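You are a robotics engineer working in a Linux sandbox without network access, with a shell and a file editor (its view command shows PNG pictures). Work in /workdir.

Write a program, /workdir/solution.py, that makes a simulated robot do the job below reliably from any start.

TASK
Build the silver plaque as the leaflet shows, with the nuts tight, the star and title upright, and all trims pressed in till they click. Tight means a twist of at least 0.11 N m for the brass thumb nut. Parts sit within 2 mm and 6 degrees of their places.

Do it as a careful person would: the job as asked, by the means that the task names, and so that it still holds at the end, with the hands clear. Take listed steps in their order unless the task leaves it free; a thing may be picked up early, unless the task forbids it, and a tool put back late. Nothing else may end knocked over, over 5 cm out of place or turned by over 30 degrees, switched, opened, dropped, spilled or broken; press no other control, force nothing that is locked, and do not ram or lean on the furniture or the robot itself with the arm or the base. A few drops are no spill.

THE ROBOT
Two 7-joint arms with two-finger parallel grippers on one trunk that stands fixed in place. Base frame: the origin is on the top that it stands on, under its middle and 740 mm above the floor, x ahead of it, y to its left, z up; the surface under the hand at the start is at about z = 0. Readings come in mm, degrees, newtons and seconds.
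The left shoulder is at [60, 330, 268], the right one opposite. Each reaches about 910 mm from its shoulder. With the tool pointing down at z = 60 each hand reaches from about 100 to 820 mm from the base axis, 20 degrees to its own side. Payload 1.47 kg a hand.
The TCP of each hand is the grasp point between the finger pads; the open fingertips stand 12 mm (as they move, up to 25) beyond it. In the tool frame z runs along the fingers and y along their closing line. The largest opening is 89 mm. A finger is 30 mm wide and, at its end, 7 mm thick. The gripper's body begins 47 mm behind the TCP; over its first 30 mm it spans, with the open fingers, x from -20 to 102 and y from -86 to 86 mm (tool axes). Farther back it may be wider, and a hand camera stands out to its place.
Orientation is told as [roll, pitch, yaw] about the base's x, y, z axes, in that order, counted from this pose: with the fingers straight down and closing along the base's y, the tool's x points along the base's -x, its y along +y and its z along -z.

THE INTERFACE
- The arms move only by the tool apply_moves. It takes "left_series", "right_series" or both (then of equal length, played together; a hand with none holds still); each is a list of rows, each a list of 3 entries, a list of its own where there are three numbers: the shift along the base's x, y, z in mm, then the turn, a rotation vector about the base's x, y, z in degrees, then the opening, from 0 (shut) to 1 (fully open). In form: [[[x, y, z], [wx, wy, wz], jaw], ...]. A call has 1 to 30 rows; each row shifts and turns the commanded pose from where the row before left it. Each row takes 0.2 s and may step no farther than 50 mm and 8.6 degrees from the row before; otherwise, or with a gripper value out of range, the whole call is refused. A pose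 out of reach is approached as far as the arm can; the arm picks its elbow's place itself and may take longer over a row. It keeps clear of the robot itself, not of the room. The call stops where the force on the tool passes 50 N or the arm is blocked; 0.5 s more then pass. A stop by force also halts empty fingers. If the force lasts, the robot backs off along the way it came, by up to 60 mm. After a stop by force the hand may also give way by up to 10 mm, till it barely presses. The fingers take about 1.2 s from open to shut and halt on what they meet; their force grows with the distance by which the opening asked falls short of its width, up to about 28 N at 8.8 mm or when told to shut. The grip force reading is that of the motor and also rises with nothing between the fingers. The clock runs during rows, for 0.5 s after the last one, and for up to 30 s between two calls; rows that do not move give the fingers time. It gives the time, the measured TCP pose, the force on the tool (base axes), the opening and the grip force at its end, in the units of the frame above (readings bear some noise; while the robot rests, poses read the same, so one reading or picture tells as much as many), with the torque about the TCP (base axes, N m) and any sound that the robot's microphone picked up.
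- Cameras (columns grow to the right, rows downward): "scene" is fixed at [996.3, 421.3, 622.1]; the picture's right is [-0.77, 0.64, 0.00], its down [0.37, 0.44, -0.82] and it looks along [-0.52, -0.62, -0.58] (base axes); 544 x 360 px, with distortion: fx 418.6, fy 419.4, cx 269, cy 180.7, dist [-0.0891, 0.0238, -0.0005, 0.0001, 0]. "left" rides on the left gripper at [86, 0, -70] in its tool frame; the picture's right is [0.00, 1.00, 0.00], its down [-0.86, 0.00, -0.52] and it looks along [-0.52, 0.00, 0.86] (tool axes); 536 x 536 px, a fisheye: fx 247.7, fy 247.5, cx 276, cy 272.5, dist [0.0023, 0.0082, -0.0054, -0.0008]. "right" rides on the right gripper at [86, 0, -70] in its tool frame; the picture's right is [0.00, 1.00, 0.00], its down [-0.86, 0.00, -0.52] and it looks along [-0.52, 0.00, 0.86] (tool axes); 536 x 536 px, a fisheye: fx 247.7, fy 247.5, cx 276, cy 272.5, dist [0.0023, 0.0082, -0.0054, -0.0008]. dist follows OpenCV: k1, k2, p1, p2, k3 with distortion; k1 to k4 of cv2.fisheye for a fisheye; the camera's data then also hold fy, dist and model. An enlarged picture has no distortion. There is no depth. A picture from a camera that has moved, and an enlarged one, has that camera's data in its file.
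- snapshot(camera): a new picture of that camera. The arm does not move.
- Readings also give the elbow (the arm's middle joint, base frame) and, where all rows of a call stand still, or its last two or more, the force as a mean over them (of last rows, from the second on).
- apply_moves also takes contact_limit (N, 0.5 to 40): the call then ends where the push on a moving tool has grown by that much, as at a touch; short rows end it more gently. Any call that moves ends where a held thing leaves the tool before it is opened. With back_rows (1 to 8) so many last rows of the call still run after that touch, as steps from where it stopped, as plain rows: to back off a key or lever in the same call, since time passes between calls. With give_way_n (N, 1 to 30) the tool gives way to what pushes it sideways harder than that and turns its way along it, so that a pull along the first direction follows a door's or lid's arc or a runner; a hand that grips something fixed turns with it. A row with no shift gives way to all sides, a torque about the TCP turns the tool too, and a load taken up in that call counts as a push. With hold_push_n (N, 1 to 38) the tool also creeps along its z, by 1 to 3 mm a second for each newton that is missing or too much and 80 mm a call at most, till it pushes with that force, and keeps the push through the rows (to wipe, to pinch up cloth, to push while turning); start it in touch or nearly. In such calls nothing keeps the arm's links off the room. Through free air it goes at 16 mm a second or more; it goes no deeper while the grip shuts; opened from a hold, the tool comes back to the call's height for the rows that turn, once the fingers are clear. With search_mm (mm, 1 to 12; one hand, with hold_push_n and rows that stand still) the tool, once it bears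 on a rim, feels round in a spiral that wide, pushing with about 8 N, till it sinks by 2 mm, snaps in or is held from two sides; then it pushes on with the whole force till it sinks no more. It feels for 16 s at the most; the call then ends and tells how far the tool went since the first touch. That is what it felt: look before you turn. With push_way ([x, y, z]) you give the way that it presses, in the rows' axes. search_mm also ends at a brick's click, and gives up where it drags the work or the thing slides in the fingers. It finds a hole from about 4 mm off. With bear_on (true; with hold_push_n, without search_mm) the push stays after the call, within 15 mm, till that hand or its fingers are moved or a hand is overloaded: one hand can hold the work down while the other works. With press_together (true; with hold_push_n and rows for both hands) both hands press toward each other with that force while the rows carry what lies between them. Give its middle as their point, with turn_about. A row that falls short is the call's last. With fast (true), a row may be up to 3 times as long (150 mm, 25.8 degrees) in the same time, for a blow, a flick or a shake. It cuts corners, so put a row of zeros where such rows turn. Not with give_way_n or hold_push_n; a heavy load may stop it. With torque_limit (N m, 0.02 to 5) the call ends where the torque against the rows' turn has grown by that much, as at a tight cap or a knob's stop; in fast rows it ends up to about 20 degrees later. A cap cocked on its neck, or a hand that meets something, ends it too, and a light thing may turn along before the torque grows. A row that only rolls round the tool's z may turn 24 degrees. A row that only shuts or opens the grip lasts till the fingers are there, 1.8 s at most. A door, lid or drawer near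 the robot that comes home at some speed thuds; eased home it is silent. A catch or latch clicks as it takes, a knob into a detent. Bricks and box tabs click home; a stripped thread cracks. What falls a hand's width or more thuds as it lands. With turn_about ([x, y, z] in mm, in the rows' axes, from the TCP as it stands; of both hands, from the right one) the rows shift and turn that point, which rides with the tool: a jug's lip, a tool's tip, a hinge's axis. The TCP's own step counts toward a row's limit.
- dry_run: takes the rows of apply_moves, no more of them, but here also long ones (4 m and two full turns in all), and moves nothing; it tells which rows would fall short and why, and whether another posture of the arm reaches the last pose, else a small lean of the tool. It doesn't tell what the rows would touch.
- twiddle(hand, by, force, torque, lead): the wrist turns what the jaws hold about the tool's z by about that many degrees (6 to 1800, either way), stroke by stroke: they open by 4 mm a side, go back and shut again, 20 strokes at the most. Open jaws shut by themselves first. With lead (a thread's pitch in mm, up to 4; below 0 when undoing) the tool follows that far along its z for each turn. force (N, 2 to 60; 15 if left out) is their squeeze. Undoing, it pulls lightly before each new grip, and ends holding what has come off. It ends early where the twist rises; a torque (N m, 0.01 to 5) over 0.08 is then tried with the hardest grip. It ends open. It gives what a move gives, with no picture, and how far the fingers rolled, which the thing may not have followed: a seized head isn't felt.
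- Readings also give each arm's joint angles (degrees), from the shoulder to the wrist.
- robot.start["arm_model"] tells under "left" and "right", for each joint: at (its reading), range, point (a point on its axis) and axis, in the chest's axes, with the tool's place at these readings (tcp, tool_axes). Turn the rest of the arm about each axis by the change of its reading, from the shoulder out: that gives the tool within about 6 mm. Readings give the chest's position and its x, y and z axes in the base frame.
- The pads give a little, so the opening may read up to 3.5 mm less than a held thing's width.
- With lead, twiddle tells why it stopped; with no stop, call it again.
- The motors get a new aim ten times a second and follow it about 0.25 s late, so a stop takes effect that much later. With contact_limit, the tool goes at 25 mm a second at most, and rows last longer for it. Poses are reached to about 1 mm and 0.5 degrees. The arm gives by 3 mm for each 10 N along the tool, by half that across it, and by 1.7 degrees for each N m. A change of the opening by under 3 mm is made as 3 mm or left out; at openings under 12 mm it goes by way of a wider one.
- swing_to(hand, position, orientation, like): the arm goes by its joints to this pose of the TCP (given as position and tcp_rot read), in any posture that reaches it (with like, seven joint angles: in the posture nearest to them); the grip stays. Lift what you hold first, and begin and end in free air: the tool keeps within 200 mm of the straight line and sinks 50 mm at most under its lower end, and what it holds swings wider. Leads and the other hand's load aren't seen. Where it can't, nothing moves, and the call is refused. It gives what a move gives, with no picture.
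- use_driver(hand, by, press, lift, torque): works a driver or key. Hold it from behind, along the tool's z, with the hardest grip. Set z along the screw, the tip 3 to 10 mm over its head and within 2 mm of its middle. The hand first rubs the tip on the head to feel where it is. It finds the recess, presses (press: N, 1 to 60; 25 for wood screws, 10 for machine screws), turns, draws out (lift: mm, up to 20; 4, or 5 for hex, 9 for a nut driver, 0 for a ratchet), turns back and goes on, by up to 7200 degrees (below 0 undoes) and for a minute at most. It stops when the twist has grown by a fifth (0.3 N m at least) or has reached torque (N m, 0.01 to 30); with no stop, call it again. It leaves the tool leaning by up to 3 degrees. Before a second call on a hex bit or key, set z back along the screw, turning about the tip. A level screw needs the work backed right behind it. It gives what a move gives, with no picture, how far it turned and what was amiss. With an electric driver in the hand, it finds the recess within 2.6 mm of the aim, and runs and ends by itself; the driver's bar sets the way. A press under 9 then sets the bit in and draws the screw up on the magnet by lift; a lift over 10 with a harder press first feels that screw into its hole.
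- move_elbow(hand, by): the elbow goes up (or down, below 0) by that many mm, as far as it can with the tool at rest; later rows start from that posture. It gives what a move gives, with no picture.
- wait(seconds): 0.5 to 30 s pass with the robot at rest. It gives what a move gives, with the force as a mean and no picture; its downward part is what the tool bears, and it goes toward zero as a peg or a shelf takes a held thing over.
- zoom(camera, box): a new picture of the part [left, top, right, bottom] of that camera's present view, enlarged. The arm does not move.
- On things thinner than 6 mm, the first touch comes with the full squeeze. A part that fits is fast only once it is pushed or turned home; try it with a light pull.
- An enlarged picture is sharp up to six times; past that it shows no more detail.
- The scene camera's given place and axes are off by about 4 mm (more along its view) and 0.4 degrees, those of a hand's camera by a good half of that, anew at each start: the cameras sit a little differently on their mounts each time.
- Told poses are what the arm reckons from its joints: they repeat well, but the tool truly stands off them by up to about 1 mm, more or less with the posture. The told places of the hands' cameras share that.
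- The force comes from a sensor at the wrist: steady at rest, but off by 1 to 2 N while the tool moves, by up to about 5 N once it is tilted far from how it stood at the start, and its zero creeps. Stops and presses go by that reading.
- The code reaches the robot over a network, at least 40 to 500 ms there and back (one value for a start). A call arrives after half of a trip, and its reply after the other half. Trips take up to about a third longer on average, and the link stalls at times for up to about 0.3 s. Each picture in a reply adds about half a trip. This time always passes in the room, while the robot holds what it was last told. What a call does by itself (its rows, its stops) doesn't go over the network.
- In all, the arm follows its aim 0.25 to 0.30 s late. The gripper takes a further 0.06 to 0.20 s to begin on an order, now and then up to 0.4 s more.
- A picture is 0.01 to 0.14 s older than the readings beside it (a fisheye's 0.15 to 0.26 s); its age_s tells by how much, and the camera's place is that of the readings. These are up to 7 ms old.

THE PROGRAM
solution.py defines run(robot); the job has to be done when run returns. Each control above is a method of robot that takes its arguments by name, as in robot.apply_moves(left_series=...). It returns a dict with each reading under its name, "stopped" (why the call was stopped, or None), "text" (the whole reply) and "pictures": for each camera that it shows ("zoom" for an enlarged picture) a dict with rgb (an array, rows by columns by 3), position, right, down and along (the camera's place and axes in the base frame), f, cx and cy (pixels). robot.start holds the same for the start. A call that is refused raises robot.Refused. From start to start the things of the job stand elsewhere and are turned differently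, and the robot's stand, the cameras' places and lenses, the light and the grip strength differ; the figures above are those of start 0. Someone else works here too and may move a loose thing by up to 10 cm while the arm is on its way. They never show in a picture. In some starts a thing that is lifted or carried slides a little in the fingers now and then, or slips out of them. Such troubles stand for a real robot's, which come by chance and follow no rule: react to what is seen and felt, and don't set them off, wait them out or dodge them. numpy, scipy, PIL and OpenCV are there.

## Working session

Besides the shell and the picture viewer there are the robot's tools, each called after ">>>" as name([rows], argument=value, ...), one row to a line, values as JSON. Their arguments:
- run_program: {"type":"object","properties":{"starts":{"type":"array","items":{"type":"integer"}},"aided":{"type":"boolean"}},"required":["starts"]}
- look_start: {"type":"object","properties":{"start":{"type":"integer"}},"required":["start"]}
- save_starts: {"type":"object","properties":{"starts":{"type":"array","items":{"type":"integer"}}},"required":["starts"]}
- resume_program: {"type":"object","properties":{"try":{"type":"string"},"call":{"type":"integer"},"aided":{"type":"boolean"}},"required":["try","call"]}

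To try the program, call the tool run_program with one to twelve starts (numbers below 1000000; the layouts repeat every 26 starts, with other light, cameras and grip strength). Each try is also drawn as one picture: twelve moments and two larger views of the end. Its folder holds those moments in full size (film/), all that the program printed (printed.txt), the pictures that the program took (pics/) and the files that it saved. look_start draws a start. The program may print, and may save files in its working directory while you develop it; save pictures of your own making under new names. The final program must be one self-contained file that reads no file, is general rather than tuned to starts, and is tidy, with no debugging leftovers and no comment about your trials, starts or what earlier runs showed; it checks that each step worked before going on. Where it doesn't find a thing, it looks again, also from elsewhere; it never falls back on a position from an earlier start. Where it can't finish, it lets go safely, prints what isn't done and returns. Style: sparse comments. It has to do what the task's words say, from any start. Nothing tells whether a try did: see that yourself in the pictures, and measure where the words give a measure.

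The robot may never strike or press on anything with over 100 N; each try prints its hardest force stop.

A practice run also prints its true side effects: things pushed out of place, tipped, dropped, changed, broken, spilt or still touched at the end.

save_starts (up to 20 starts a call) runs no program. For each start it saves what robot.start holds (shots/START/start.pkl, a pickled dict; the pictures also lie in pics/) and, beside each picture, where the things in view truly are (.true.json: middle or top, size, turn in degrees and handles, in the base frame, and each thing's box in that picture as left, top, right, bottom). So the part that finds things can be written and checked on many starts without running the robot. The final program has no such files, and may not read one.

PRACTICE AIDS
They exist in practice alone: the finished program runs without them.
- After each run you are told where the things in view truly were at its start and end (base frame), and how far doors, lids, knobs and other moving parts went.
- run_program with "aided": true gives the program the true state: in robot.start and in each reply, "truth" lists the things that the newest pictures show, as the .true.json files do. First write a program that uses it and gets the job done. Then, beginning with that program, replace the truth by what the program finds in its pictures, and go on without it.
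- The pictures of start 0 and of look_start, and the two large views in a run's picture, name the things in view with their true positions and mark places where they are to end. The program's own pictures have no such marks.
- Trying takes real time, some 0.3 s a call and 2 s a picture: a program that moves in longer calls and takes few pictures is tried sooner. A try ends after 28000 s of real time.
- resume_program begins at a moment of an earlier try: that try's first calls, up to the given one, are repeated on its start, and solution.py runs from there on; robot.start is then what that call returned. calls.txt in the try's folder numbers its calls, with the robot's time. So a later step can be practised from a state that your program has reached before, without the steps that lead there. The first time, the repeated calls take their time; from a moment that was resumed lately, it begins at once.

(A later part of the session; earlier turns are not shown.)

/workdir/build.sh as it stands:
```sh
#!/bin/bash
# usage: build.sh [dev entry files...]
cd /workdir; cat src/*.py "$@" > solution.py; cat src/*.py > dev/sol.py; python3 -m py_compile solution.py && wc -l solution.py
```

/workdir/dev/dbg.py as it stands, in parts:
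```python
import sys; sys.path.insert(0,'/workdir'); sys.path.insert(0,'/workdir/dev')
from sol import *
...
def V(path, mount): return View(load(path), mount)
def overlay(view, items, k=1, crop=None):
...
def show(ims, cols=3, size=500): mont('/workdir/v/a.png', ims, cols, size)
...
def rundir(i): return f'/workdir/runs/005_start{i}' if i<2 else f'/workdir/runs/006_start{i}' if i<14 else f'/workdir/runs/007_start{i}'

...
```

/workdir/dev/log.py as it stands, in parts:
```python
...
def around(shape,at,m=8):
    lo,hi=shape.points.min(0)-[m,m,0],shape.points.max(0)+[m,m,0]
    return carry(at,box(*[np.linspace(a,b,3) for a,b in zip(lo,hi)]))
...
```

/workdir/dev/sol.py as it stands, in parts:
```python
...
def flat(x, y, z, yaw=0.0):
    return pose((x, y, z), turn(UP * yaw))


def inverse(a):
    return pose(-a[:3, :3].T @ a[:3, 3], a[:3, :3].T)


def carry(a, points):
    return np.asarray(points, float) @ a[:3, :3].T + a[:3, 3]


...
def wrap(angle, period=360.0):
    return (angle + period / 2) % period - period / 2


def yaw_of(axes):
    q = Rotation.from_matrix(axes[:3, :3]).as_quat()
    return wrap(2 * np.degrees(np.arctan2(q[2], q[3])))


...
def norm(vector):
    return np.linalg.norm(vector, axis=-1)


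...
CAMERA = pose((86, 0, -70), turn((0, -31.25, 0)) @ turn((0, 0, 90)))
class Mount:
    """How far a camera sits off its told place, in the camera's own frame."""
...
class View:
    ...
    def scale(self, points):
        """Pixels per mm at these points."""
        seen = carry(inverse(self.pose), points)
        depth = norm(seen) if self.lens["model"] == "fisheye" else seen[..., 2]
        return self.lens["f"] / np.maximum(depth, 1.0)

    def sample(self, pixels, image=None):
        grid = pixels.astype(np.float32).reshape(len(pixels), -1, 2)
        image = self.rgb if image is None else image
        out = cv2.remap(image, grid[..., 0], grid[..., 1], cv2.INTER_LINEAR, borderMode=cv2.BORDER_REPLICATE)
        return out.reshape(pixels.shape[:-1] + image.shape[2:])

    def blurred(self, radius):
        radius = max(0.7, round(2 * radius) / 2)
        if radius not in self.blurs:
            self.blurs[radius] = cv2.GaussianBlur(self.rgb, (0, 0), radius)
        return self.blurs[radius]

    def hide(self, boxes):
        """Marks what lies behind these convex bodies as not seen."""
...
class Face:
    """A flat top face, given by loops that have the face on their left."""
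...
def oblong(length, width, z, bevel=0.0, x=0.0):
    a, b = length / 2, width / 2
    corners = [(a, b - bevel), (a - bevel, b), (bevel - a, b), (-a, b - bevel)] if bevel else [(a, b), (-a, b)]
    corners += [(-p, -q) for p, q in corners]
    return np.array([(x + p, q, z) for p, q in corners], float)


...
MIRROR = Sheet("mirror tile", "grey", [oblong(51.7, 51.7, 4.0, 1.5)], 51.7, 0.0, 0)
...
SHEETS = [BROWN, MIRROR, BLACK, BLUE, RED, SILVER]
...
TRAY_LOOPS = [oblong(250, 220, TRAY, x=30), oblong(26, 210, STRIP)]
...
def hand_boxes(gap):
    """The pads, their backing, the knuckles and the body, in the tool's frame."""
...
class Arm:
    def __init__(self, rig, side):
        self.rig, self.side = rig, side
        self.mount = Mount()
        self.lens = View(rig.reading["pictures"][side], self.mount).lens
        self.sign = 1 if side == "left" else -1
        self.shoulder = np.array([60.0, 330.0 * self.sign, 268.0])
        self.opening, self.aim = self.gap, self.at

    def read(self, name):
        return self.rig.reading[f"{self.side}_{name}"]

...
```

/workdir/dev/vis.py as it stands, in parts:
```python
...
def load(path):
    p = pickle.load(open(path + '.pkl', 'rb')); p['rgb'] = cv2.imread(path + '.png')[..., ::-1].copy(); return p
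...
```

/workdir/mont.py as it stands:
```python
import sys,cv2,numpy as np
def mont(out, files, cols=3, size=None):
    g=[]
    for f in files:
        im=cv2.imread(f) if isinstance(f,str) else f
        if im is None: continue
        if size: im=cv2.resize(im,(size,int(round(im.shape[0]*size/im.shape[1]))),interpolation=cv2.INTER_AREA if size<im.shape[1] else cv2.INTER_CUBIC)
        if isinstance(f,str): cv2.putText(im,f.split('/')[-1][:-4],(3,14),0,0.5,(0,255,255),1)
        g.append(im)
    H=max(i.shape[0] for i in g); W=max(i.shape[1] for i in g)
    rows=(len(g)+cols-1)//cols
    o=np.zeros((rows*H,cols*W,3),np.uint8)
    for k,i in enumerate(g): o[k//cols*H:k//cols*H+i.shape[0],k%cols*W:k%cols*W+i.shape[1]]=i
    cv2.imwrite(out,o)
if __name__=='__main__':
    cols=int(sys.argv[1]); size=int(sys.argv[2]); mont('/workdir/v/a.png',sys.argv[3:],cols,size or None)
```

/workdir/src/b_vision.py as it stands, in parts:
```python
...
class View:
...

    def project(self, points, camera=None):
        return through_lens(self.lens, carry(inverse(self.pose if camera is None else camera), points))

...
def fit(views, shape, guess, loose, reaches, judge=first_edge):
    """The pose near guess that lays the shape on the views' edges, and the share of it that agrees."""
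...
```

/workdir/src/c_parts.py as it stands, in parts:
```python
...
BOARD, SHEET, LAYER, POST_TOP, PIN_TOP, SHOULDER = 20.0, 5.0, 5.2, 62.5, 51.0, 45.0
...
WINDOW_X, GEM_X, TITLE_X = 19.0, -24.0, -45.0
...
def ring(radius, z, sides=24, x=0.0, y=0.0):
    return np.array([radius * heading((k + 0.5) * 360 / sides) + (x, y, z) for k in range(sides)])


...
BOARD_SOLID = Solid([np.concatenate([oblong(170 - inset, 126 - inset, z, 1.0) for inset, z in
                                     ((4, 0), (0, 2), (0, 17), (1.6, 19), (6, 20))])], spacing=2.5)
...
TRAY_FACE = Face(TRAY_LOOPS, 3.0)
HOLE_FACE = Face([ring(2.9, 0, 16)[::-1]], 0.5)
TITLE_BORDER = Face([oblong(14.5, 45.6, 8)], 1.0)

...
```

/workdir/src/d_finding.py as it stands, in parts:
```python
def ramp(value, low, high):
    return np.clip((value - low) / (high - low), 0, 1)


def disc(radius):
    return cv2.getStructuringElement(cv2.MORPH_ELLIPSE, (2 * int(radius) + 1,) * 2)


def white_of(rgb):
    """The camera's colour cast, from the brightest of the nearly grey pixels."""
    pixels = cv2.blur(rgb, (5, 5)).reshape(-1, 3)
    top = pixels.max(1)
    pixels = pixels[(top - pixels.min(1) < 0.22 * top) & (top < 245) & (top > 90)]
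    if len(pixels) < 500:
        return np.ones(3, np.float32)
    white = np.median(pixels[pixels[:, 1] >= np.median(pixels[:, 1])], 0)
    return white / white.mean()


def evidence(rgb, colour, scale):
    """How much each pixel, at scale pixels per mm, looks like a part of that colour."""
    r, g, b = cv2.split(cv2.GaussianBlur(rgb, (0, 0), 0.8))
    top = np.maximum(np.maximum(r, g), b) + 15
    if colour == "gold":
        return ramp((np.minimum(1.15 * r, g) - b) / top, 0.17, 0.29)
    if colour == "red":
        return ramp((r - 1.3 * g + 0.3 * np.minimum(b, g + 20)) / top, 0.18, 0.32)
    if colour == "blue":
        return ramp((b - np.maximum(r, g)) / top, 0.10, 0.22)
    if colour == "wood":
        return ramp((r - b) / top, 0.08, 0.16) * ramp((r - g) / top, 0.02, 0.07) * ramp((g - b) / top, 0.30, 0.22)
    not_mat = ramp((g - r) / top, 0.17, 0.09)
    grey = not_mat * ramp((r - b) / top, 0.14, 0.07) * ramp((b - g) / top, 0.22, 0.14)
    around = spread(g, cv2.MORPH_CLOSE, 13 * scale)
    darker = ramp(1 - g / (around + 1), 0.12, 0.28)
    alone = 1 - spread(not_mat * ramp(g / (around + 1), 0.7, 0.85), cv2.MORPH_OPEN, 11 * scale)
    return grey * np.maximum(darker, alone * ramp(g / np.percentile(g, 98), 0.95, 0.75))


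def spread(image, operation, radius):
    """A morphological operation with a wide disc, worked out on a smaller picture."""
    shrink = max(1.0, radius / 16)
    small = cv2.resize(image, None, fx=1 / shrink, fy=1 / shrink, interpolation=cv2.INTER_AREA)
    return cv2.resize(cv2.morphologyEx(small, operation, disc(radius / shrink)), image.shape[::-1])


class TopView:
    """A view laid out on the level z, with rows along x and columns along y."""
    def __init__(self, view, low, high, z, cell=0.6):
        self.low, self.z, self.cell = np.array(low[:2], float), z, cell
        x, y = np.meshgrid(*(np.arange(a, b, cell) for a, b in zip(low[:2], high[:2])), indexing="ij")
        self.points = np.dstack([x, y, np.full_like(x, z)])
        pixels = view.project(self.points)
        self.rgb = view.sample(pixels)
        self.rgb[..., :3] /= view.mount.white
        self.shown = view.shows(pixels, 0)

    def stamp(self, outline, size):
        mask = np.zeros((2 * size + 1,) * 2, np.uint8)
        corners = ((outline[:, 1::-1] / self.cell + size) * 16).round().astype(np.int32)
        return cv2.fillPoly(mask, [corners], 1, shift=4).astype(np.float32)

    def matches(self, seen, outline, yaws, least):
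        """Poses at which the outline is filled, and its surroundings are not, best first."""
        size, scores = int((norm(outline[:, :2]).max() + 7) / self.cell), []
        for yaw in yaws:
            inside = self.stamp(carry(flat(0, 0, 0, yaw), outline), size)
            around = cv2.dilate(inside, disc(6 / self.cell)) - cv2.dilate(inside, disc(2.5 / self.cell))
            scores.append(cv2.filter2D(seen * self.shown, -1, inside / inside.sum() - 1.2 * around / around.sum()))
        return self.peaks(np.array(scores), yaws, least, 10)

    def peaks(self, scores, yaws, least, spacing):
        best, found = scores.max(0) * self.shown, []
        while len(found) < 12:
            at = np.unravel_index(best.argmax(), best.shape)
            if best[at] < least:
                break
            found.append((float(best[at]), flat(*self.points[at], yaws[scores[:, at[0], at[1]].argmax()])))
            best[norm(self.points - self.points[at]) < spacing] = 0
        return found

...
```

View /workdir/v/a.png

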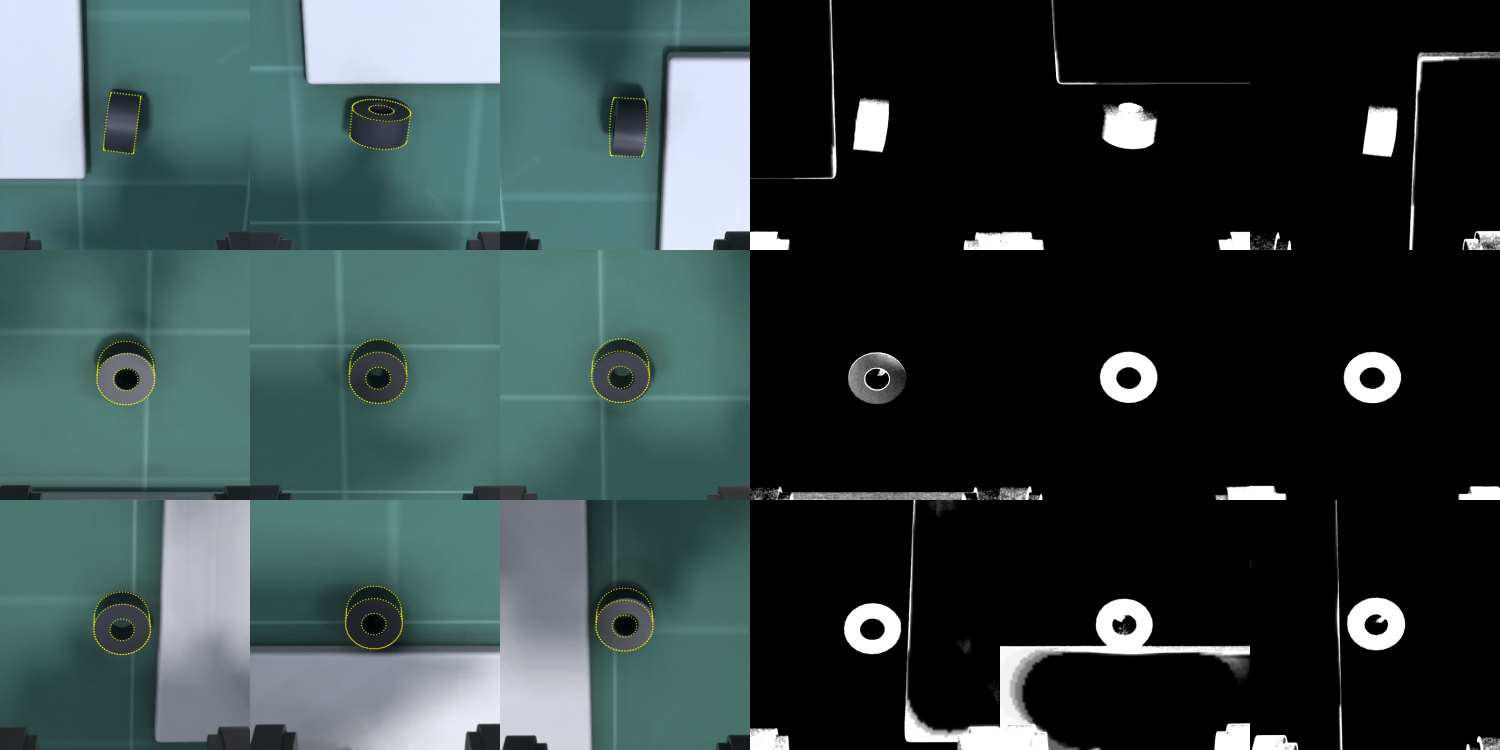

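```bash
cd /workdir; python3 - <<'EOF'
s=open('/workdir/src/d_finding.py').read()
s=s.replace('''    if colour == "wood":
        return ramp((r - b) / top, 0.08, 0.16) * ramp((r - g) / top, 0.02, 0.07) * ramp((g - b) / top, 0.30, 0.22)
''','')
s=s.replace('''def spread(image''','''def shade(rgb, colour):
    """How much each pixel looks like a wide face of that colour."""
    if colour in ("brown", "red", "blue"):
        return evidence(rgb, colour.replace("brown", "gold"), 1.0)
    r, g, b = cv2.split(rgb)
    top = rgb.max(-1) + 15
    light = top / np.percentile(top, 97)
    if colour == "board":
        return ramp((r - g) / top, -0.06, 0.03) * ramp(light, 0.85, 0.6) * ramp((r - b) / top, 0.55, 0.4)
    grey = ramp(np.ptp(rgb, axis=-1) / top, 0.26, 0.16)
    return grey * {"black": ramp(light, 0.62, 0.42), "silver": ramp(light, 0.42, 0.62), "grey": 1.0}[colour]


def spread(image''')
s=s.replace('''    def peaks(self''','''    def outlines(self, loops, colour, period=360):
        """Poses at which edges run along the loops and the face between them has the colour, best first."""
        light = cv2.GaussianBlur(np.log(self.rgb + 20), (0, 0), 0.8)
        down, right = np.gradient(light, axis=(0, 1))
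        slant = ((down + 1j * right) ** 2).sum(-1)
        slant = slant / (abs(slant) + 0.03 ** 2) * cv2.erode(self.shown.astype(np.uint8), disc(2))
        tint = shade(self.rgb, colour) * self.shown
        edge, size = Face(loops, self.cell), int(norm(loops[0][:, :2]).max() / self.cell) + 4
        yaws, scores = np.arange(0, period, 3 if size * self.cell > 100 else 5), []
        for yaw in yaws:
            at = flat(0, 0, 0, yaw)
            along = carry(at, edge.tangents)
            lines = np.zeros((2 * size + 1,) * 2, complex)
            cells = (carry(at, edge.points)[:, :2] / self.cell + size).round().astype(int)
            np.add.at(lines, tuple(cells.T), -(along[:, 0] + 1j * along[:, 1]) ** 2 / len(cells))
            sharp = sum(correlate(part(slant), part(lines)) for part in (np.real, np.imag))
            face = abs(sum(self.stamp(carry(at, loop), size) * (-1) ** k for k, loop in enumerate(loops)))
            scores.append(sharp * (0.25 + correlate(tint, face / face.sum())))
        return self.peaks(np.array(scores), yaws, 0.3, 25)

    def peaks(self''')
s=s.replace('''cv2.filter2D(seen * self.shown, -1, inside / inside.sum() - 1.2 * around / around.sum())''','''correlate(seen * self.shown, inside / inside.sum() - 1.2 * around / around.sum())''')
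s=s.replace('''def white_of(''','''def correlate(image, kernel):
    return cv2.filter2D(image.astype(np.float32), -1, kernel.astype(np.float32))


def white_of(''')
s=s.replace("self.rgb = view.sample(pixels)\n","self.rgb = view.sample(pixels, view.blurred(0.4 * cell * view.scale(self.points.mean((0, 1)))) if cell > 1 else None)\n")
open('/workdir/src/d_finding.py','w').write(s)
EOF
./build.sh; cat > /tmp/t14.py <<'EOF'
import sys,time; sys.path.insert(0,'/workdir/dev')
from dbg import *
for s in map(int,sys.argv[1:]):
    st=pickle.load(open(f'/workdir/shots/{s}/start.pkl','rb')); T={}
    for c in ('left','right','scene'):
        for t in json.load(open(f'/workdir/shots/{s}/pics/000_{c}.true.json'))['things']: T.setdefault(t['name'],t)
    vs={}
    for c in ('left','right'):
        m=Mount(); v=View(st['pictures'][c],m); m.white=white_of(v.rgb); v.tool=v.told@inverse(CAMERA); v.hide([carry(v.tool,b) for b in hand_boxes(89)]); vs[c]=v
    line=f'{s:2d}'; t0=time.time()
    def rep(found,c,yaw,period):
        if not found: return ' NONE'
        sc,a=found[0]; d=norm(a[:2,3]-c[:2]); e=wrap(yaw_of(a)-yaw,period)
        return f' |{"!" if d>8 or abs(e)>5 else ""}{d:.0f},{e:.0f} {sc:.2f}/{found[1][0] if len(found)>1 else 0:.2f}'
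    top=TopView(vs['right'],(290,-640),(670,150),19,2.0)
    for sh in SHEETS:
        t=T[sh.name if sh is MIRROR else sh.name.replace(' card',' window card')]
        line+=rep(top.outlines(sh.loops,sh.colour,90 if sh is MIRROR else 360),np.array(t['centre']),t['yaw']+90,90 if sh is MIRROR else 360)
    t=T['plaque back']
    for c in ('right','left'):
        top=TopView(vs[c],(290,-350),(670,300),16,2.0)
        line+=rep(top.outlines([oblong(170,126,0)],'board',180),np.array(t['centre']),t['yaw']+90,180)
    top=TopView(vs['left'],(290,-150),(700,600),7,2.0); f=top.outlines(TRAY_LOOPS,'silver')
    line+=rep(f,np.array(t['centre'])*[0,1,0]+[450,233,0],0,360)
    print(line,round(time.time()-t0,1),flush=True)
EOF
export OMP_NUM_THREADS=1; (python3 /tmp/t14.py $(seq 0 12) > /tmp/o1.txt 2>&1 &  python3 /tmp/t14.py $(seq 13 25) > /tmp/o2.txt 2>&1; wait); cat /tmp/o1.txt /tmp/o2.txt
```

```text
820 solution.py
 0 |3,0 0.63/0.00 |3,0 1.14/0.98 |!9,0 0.99/0.56 |3,0 1.10/0.50 |6,0 1.04/0.51 |3,0 0.98/0.69 |2,-1 0.91/0.47 |4,2 0.94/0.45 |!22,-3 1.02/0.71 9.7
 1 |4,0 0.66/0.30 |1,0 1.15/1.03 |3,0 0.85/0.55 |4,0 1.15/0.50 |4,0 1.15/0.54 |3,0 1.08/0.68 |7,-1 0.91/0.51 |4,-1 0.97/0.54 |2,0 1.05/0.68 9.3
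 2 |1,0 0.63/0.00 |4,0 1.04/1.02 |3,0 1.05/0.58 |3,0 1.11/0.52 |3,0 1.08/0.50 |1,0 1.06/0.64 |5,1 0.54/0.49 |6,1 0.99/0.52 |!10,0 1.13/0.72 9.6
 3 |1,0 0.62/0.00 |1,0 1.14/1.00 |4,0 0.83/0.52 |1,0 1.09/0.43 |1,0 1.11/0.50 |1,0 1.01/0.68 |3,0 0.89/0.48 |4,0 0.91/0.48 |!22,0 1.08/0.73 9.7
 4 |4,0 0.63/0.34 |2,0 1.11/1.00 |8,0 1.06/0.53 |2,0 1.13/0.60 |5,0 1.13/0.51 |4,0 1.01/0.70 |2,0 0.95/0.65 |4,0 0.93/0.66 |!25,0 1.05/0.68 10.1
 5 |3,0 0.62/0.00 |5,0 1.05/1.04 |5,0 1.10/0.58 |5,0 1.15/0.49 |5,0 1.14/0.53 |5,0 1.07/0.68 |2,1 0.96/0.55 |4,1 1.02/0.50 |6,0 1.11/0.74 9.8
 6 |3,0 0.73/0.32 |!119,0 1.04/1.02 |4,0 1.14/0.61 |3,0 1.17/0.53 |4,0 1.16/0.53 |4,0 1.06/0.66 |4,3 0.63/0.49 |2,0 1.01/0.47 |7,0 1.06/0.71 9.8
 7 |3,0 0.57/0.00 |4,0 1.14/0.99 |7,0 1.07/0.56 |3,0 1.11/0.47 |5,0 1.10/0.51 |3,0 1.05/0.68 |2,0 0.93/0.50 |6,0 0.89/0.51 |!18,0 1.01/0.66 9.8
 8 |4,0 0.60/0.00 |7,0 1.08/1.00 |6,0 1.04/0.53 |5,0 1.11/0.52 |6,0 1.13/0.51 |4,0 0.98/0.63 |3,-1 0.91/0.50 |4,-1 0.95/0.50 |!13,0 1.08/0.74 9.5
 9 |3,0 0.61/0.00 |3,0 1.11/1.05 |4,0 1.09/0.55 |3,0 1.15/0.51 |5,0 1.14/0.51 |1,0 1.07/0.67 |5,0 0.94/0.54 |7,0 0.96/0.58 |!14,0 1.02/0.67 8.8
10 |1,0 0.63/0.00 |1,0 1.16/1.05 |8,0 0.81/0.57 |1,0 1.13/0.47 |3,0 1.14/0.55 |1,0 1.06/0.68 |2,0 0.90/0.52 |2,0 0.88/0.60 |!15,0 1.08/0.69 9.2
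11 |1,1 0.61/0.00 |5,1 1.11/1.00 |2,1 1.07/0.55 |1,1 1.14/0.49 |2,1 1.13/0.53 |3,1 1.02/0.67 |6,0 0.93/0.51 |4,0 0.86/0.61 |!19,0 1.05/0.69 9.5
12 |3,0 0.61/0.00 |3,0 1.11/0.98 |!9,0 0.95/0.56 |1,0 1.06/0.47 |8,0 0.98/0.52 |3,0 1.01/0.69 |6,-1 0.91/0.53 |3,-1 0.91/0.63 |!20,0 1.08/0.73 9.3
13 |3,0 0.66/0.00 |3,0 1.13/0.98 |4,0 1.06/0.54 |3,0 1.14/0.52 |5,0 0.94/0.53 |3,0 1.02/0.70 |2,-2 0.95/0.54 |4,1 0.90/0.55 |7,0 1.08/0.70 10.0
14 |5,0 0.61/0.00 |1,0 1.12/1.05 |6,0 1.05/0.55 |7,0 1.16/0.52 |4,0 1.15/0.55 |7,0 1.06/0.68 |5,1 0.97/0.50 |4,1 1.00/0.51 |!16,0 1.10/0.73 9.3
15 |3,0 0.69/0.30 |3,0 1.15/0.96 |5,0 1.08/0.55 |3,0 1.11/0.45 |7,0 0.96/0.52 |3,0 1.00/0.66 |3,0 0.91/0.55 |5,0 1.01/0.52 |!10,0 1.05/0.73 9.5
16 NONE |3,0 1.21/0.96 |1,0 0.90/0.47 NONE |1,0 1.16/0.53 |!266,-180 0.64/0.61 |!418,84 0.47/0.32 |1,0 0.96/0.63 |8,0 1.04/0.71 9.8
17 |1,0 0.62/0.00 |3,0 1.08/1.01 |1,0 1.07/0.57 |3,0 1.13/0.48 |1,0 1.13/0.54 |3,0 1.07/0.69 |1,2 0.87/0.52 |4,-1 0.93/0.54 |!16,0 1.09/0.73 9.9
18 |1,0 0.63/0.00 |3,0 1.16/0.99 |1,0 1.03/0.58 |3,0 1.08/0.48 |1,0 1.08/0.52 |1,0 0.97/0.65 |5,1 0.96/0.50 |3,-2 0.88/0.62 |!11,0 1.04/0.72 9.7
19 |1,0 0.60/0.00 |1,0 1.03/1.01 |3,0 1.08/0.53 |1,0 1.13/0.51 |1,0 1.13/0.51 |1,0 1.03/0.65 |1,-1 0.95/0.62 |3,-1 0.88/0.59 |!20,0 1.01/0.71 9.6
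20 |3,0 0.59/0.00 |3,0 1.15/1.03 |5,0 0.93/0.55 |4,0 1.15/0.51 |3,0 1.14/0.55 |4,0 1.08/0.68 |2,-1 0.98/0.49 |2,-1 0.86/0.47 |!24,0 1.02/0.67 9.9
21 |1,0 0.63/0.00 |!116,0 1.03/1.02 |4,0 1.08/0.56 |3,0 1.15/0.52 |3,0 1.15/0.52 |2,0 1.06/0.67 |2,1 0.88/0.54 |2,1 0.93/0.57 |!12,0 1.06/0.68 9.4
22 |1,0 0.65/0.00 |1,0 1.17/1.04 |1,0 1.14/0.60 |3,0 1.15/0.50 |1,0 1.13/0.49 |3,0 1.05/0.66 |2,1 0.96/0.54 |!9,1 0.97/0.49 |!19,0 1.11/0.75 8.9
23 |4,0 0.68/0.31 |!114,0 1.05/1.05 |3,0 1.06/0.54 |4,0 1.09/0.48 |3,0 1.16/0.49 |3,0 0.99/0.63 |6,1 0.67/0.40 |2,1 0.98/0.54 |!15,0 1.11/0.75 9.3
24 |1,0 0.62/0.00 |4,0 0.99/0.96 |5,0 1.07/0.51 |3,0 1.12/0.45 |3,0 1.12/0.49 |3,0 0.95/0.64 |4,0 0.90/0.46 |2,0 0.95/0.47 |!31,0 1.08/0.75 9.4
25 |1,0 0.68/0.00 |3,0 1.12/1.00 |1,0 1.04/0.55 |1,0 1.13/0.47 |1,0 1.00/0.54 |1,0 1.06/0.68 |4,0 0.96/0.53 |2,0 0.87/0.56 |!12,0 1.08/0.80 9.2
```

```bash
cd /workdir; grep -E '^(cal|brown|mirror|black|blue|red|silver|board|held|placed|   z off)' runs/011_start15/printed.txt | cut -c1-120; grep -E '^(at|grip|hover|in|down|seat|open) ' runs/011_start15/printed.txt | cut -c1-135 | sed -n 7,22p; python3 - <<'EOF'
import pickle
for s in range(26):
    st=pickle.load(open(f'/workdir/shots/{s}/start.pkl','rb')); print(s,st['left_position'],st['right_position'],st['right_tcp_rot'], end=' | ' if s%2==0 else '\n')
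EOF
python3 -c "
from mont import mont
r='runs/011_start15/'
mont('v/a.png',['shots/16/pics/000_right.png',r+'007_board.png',r+'008_held.png',r+'013_board.png',r+'014_held.png',r+'017_after.png',r+'023_after.png',r+'012_mirror.png'],4,380)"
```

```text
cal [ 390.69 -304.39   13.88   -0.03   -0.06 -179.94] 0.9039870947545368 [-0.4   2.09 -0.1   0.1   0.19 -0.13]
brown [ 390.76 -304.41   13.83    0.02    0.02 -179.95] 0.9816195575991085
board [417.46 -35.1    0.     0.     0.   179.8 ] 179.79605905191636 0.796516983288127
held [-0.77  0.44  0.18  0.06 -0.1  -0.28] 0.904954332236558
placed [ 0.09 -0.17 20.11 -0.05 -0.06  0.09] 0.9192534803249487 real 78.74762487411499
mirror [ 548.7  -190.37   13.59    0.02    0.01  179.86] 0.8932164647130866
board [417.88 -35.16   0.     0.     0.   179.94] 179.94323846658511 0.777679200571523
held [-0.12  1.28  0.5  -0.2   0.48 -0.26] 0.9192011511934459
placed [18.33 -0.39 30.36 -0.88 -0.08 -0.25] 0.7469646310456767 real 137.08121609687805
black [ 548.99 -418.06   13.48    0.02    0.02 -179.98] 0.8778224929199134
board [417.45 -34.93   0.     0.     0.   179.93] 179.92583897516943 0.7979498898118663
held [ 0.77  0.43  0.04 -0.04 -0.12 -0.09] 0.7844431746768001
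placed [ 0.35 -0.35 25.15  0.23  0.46  0.18] 0.45502669987231886 real 194.2188220024109
blue [ 390.77 -190.48   13.99    0.08    0.03 -179.95] 0.9338714186186082
board [417.38 -34.93   0.     0.     0.   179.91] 179.90513331568286 0.8349169353427806
held [-0.56  0.93  0.01  0.06 -0.17 -0.01] 0.9118297561833607
placed [ 0.07  0.19 30.48 -0.16 -0.01  0.  ] 0.8387061711863587 real 246.23866748809814
red [ 548.61 -303.88   13.74    0.04    0.04 -179.96] 0.9473208579651239
board [418.22 -35.03   0.     0.     0.   179.96] 179.96002790299178 0.8218678275662264
held [ 0.65  0.87 -0.1   0.09 -0.16 -0.1 ] 0.8848195797989462
placed [ 1.05  0.33 35.64 -0.16  0.26  0.06] 0.813911052836391 real 313.3520803451538
silver [ 391.14 -418.28   14.26    0.01    0.02 -179.93] 0.9341566180753184
board [ 417.86  -35.07    0.     -0.     -0.   -179.82] -179.81530254385274 0.8369958888847767
held [ 0.43  0.68 -0.5   0.22 -0.12  0.03] 0.8122023125241935
   z off 2.5830416601367574
placed [ 0.18 -0.02 40.97  0.18  0.21 -0.07] 0.9119364596566911 real 392.95152592658997
at r 77.0 [548.9, -190.8, 37.1] [-0.1, 0.6, -90.0] F [-0.2, -0.4, -0.1] T [0.05, -0.04, 0.0] gap 59.6 0.1 stop None []
grip r 78.2 [549.0, -190.8, 37.1] [-0.1, 0.6, -90.5] F [-0.3, -0.3, 0.1] T [0.05, -0.03, 0.0] gap 52.1 17.8 stop None []
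hover r 94.1 [398.9, -33.8, 75.8] [-0.4, 0.5, -90.2] F [-0.2, -0.3, -0.1] T [0.05, -0.02, -0.01] gap 52.1 18.7 stop None []
in r 98.0 [398.8, -34.6, 61.9] [-0.4, 0.5, -90.2] F [-0.2, -0.1, 0.0] T [0.01, -0.03, -0.01] gap 52.1 18.3 stop None []
down r 100.0 [398.9, -34.1, 47.6] [-0.4, 0.3, -90.2] F [-0.4, -0.6, 0.8] T [0.0, -0.07, -0.02] gap 52.1 17.9 stop stopped in row 5 (rig
open r 101.8 [399.0, -34.1, 47.5] [-0.8, 0.5, -90.2] F [-0.4, -0.3, 0.1] T [0.03, -0.07, 0.0] gap 58.0 0.1 stop None []
at r 120.9 [583.5, -418.3, 34.5] [-0.2, -0.3, -89.9] F [-0.1, -0.2, 0.2] T [0.05, -0.01, 0.0] gap 72.0 0.1 stop None []
grip r 122.7 [583.6, -418.3, 34.6] [-0.2, -0.3, -89.9] F [0.0, -0.4, 0.5] T [0.07, -0.02, -0.01] gap 64.0 18.4 stop None []
hover r 139.3 [453.3, -34.2, 85.4] [-0.5, -0.2, -90.0] F [-0.3, -0.3, 0.0] T [0.04, -0.05, 0.0] gap 64.0 18.5 stop None []
in r 142.0 [452.1, -34.8, 78.6] [0.2, -0.1, -89.9] F [-0.2, -0.2, -0.2] T [0.01, -0.03, 0.0] gap 64.0 17.9 stop None []
down r 143.7 [452.5, -34.9, 71.0] [0.2, -0.1, -90.0] F [0.0, -0.2, 0.2] T [0.03, -0.01, 0.0] gap 64.0 17.9 stop stopped in row 4 (right
open r 145.8 [452.6, -34.8, 71.3] [0.2, -0.1, -89.5] F [-0.1, -0.2, 0.0] T [0.03, -0.02, 0.0] gap 69.9 0.1 stop None []
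at r 163.8 [427.2, -189.3, 35.7] [0.1, 0.0, -89.9] F [-0.2, -0.3, 0.0] T [0.04, -0.03, 0.0] gap 69.9 0.0 stop None []
grip r 165.8 [428.1, -190.0, 36.1] [-0.1, 0.2, -89.9] F [-0.3, -0.3, 0.3] T [0.04, -0.03, 0.0] gap 60.9 27.3 stop None []
hover r 181.8 [453.5, -33.4, 86.4] [0.0, 0.3, -90.3] F [-0.1, -0.5, -0.3] T [0.06, 0.0, 0.0] gap 60.9 27.4 stop None []
in r 184.4 [454.5, -34.0, 79.9] [0.1, 0.4, -89.7] F [-0.3, -0.4, -0.1] T [0.08, -0.02, -0.01] gap 60.9 27.0 stop None []
0 [386.3, 65.3, 288.9] [386.4, -254.5, 292.0] [0.0, 0.0, 0.0] | 1 [434.4, 160.4, 291.3] [413.8, -205.1, 249.9] [0.1, -0.1, 0.1]
2 [369.2, 131.3, 344.6] [549.5, -329.8, 217.0] [0.0, -0.1, -0.1] | 3 [354.7, 165.8, 343.1] [353.1, -169.0, 325.1] [-0.1, 0.0, 0.0]
4 [375.1, 271.6, 337.2] [459.3, -55.1, 261.9] [0.0, 0.0, 0.0] | 5 [434.3, 160.8, 245.5] [417.5, -201.2, 299.4] [0.1, 0.0, -0.3]
6 [376.3, 109.1, 349.7] [549.7, -329.9, 216.5] [0.0, -0.1, 0.1] | 7 [354.5, 165.3, 339.9] [402.0, -227.8, 309.3] [0.1, 0.0, 0.0]
8 [409.7, 215.2, 290.9] [434.7, -157.1, 257.4] [-0.3, 0.0, 0.1] | 9 [392.8, 244.7, 274.5] [488.0, -109.0, 251.2] [0.0, 0.0, 0.0]
10 [374.1, 271.7, 321.3] [382.4, -86.9, 288.0] [0.0, -0.1, 0.0] | 11 [376.5, 268.9, 325.0] [384.2, -75.8, 330.9] [0.0, 0.0, 0.0]
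12 [370.6, 278.3, 332.5] [386.4, -61.2, 289.9] [-0.1, 0.0, 0.1] | 13 [359.8, 291.5, 320.8] [390.1, -32.3, 282.2] [0.0, 0.0, 0.0]
14 [379.4, 265.2, 310.5] [431.9, -166.5, 281.5] [0.0, 0.0, 0.0] | 15 [411.8, 211.2, 261.5] [372.2, -120.1, 307.7] [0.0, 0.0, 0.1]
16 [373.4, 273.5, 352.3] [664.9, -329.9, 216.1] [0.0, 0.0, 0.0] | 17 [408.3, 217.5, 293.8] [412.1, -210.6, 310.3] [0.0, -0.1, -0.1]
18 [347.4, 305.8, 332.7] [388.3, -51.3, 300.5] [0.0, 0.0, 0.0] | 19 [371.9, 275.5, 342.5] [461.8, -30.7, 350.8] [0.0, -0.1, 0.0]
20 [394.0, 242.9, 316.8] [431.0, -169.2, 249.3] [0.0, 0.0, 0.0] | 21 [374.5, 271.7, 330.5] [454.7, -88.1, 275.9] [0.1, -0.1, -0.1]
22 [407.8, 219.3, 269.5] [549.5, -330.1, 269.3] [0.0, 0.0, 0.0] | 23 [396.3, 239.7, 286.3] [549.8, -330.3, 216.4] [0.0, -0.1, 0.0]
24 [353.0, 168.9, 337.6] [366.8, -138.1, 350.6] [0.0, 0.0, -0.1] | 25 [391.9, 246.2, 313.2] [388.8, -45.5, 288.9] [0.0, 0.0, 0.0]
```

View /workdir/v/a.png

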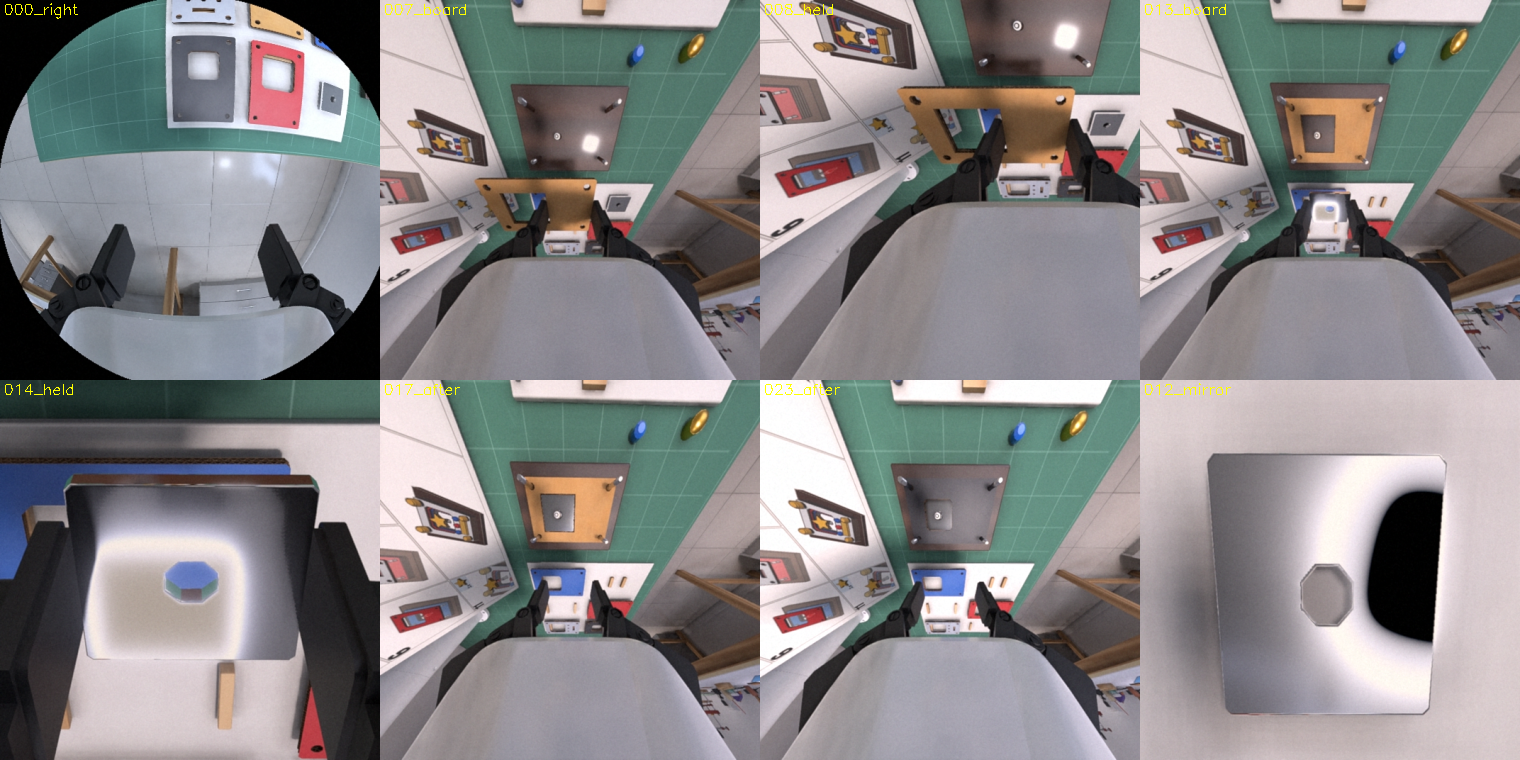

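```bash
cd /workdir; python3 - <<'EOF'
s=open('/workdir/src/d_finding.py').read()
s=s.replace('''    if colour in ("brown", "red", "blue"):
        return evidence(rgb, colour.replace("brown", "gold"), 1.0)
''','''    if colour in ("red", "blue"):
        return evidence(rgb, colour, 1.0)
''')
s=s.replace('''    if colour == "board":
''','''    if colour == "brown":
        return ramp((g - b) / top, 0.08, 0.16) * ramp((r - g) / top, 0.04, 0.1)
    if colour == "board":
''')
open('/workdir/src/d_finding.py','w').write(s)
s=open('/workdir/src/c_parts.py').read()
s=s.replace('''HOLE_FACE =''','''POST_FACE = Face([ring(4.9, SHOULDER, x=WINDOW_X), ring(2.0, PIN_TOP, x=WINDOW_X)], 0.6)
HOLE_FACE =''')
s=s.replace('''TITLE_BORDER =''','''BOARD_LOOPS = [oblong(170, 126, BOARD - 4)]
TITLE_BORDER =''')
open('/workdir/src/c_parts.py','w').write(s)
s=open('/workdir/src/b_vision.py').read()
s=s.replace('''    def project(self''','''    def riding(self):
        """The same view, with the tool's frame in place of the base's."""
        out = copy.copy(self)
        out.told = CAMERA
        return out

    def project(self''')
open('/workdir/src/b_vision.py','w').write(s)
EOF
./build.sh; cat > /tmp/t15.py <<'EOF'
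import sys,time; sys.path.insert(0,'/workdir/dev')
from dbg import *
ims=[]
for s in range(26):
    t=[t for t in json.load(open(f'/workdir/shots/{s}/pics/000_scene.true.json'))['things'] if 'plaque' in t['name']][0]
    v=V(rundir(s)+'/plaque',Mount()) if not glob.glob(rundir(s)+'/*_plaque.png') else V(glob.glob(rundir(s)+'/*_plaque.png')[0][:-4],Mount())
    P,q=fit([v],BOARD_SOLID,flat(*t['centre'][:2],0,t['yaw']+90),(9,9,0,0,0,5),(10,6,3,2,1,1),board_edge)
    r=[fit([v],POST_FACE,P@flat(0,0,0,a),(.7,.7,0,0,0,0),(1.5,1,1))[1] for a in (0,180)]
    print(s,round(q,2),np.round(r,2),end=' | '); 
    if s<8: ims.append(overlay(v,[(POST_FACE,P),(POST_FACE,P@flat(0,0,0,180))],2,2.2))
show(ims,4,350)
EOF
ls runs/006_start3 | head -30 | tr '\n' ' '; python3 /tmp/t15.py
```

```text
830 solution.py
L.pkl L.png P.pkl P.png R.pkl R.png c00.pkl c00.png c01.pkl c01.png c02.pkl c02.png c10.pkl c10.png c11.pkl c11.png c12.pkl c12.png calls.txt film film.png pics plaque.pkl plaque.png printed.txt solution.py t00.pkl t00.png t01.pkl t01.png 0 0.47 [0.37 0.03] | 1 0.54 [0.67 0.06] | 2 0.46 [0.57 0.04] | 3 0.47 [0.62 0.06] | 4 0.47 [0.6  0.05] | 5 0.82 [0.66 0.04] | 6 0.5 [0.64 0.07] | 7 0.43 [0.56 0.04] | 8 0.88 [0.65 0.09] | 9 0.68 [0.53 0.07] | 10 0.89 [0.54 0.04] | 11 0.49 [0.48 0.05] | 12 0.46 [0.22 0.14] | 13 0.63 [0.61 0.05] | 14 0.49 [0.32 0.07] | 15 0.73 [0.49 0.08] | 16 0.49 [0.67 0.09] | 17 0.76 [0.78 0.09] | 18 0.61 [0.55 0.12] | 19 0.59 [0.64 0.05] | 20 0.75 [0.59 0.08] | 21 0.89 [0.64 0.07] | 22 0.83 [0.68 0.04] | 23 0.79 [0.7  0.08] | 24 0.82 [0.67 0.04] | 25 0.68 [0.6  0.06] | 
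```

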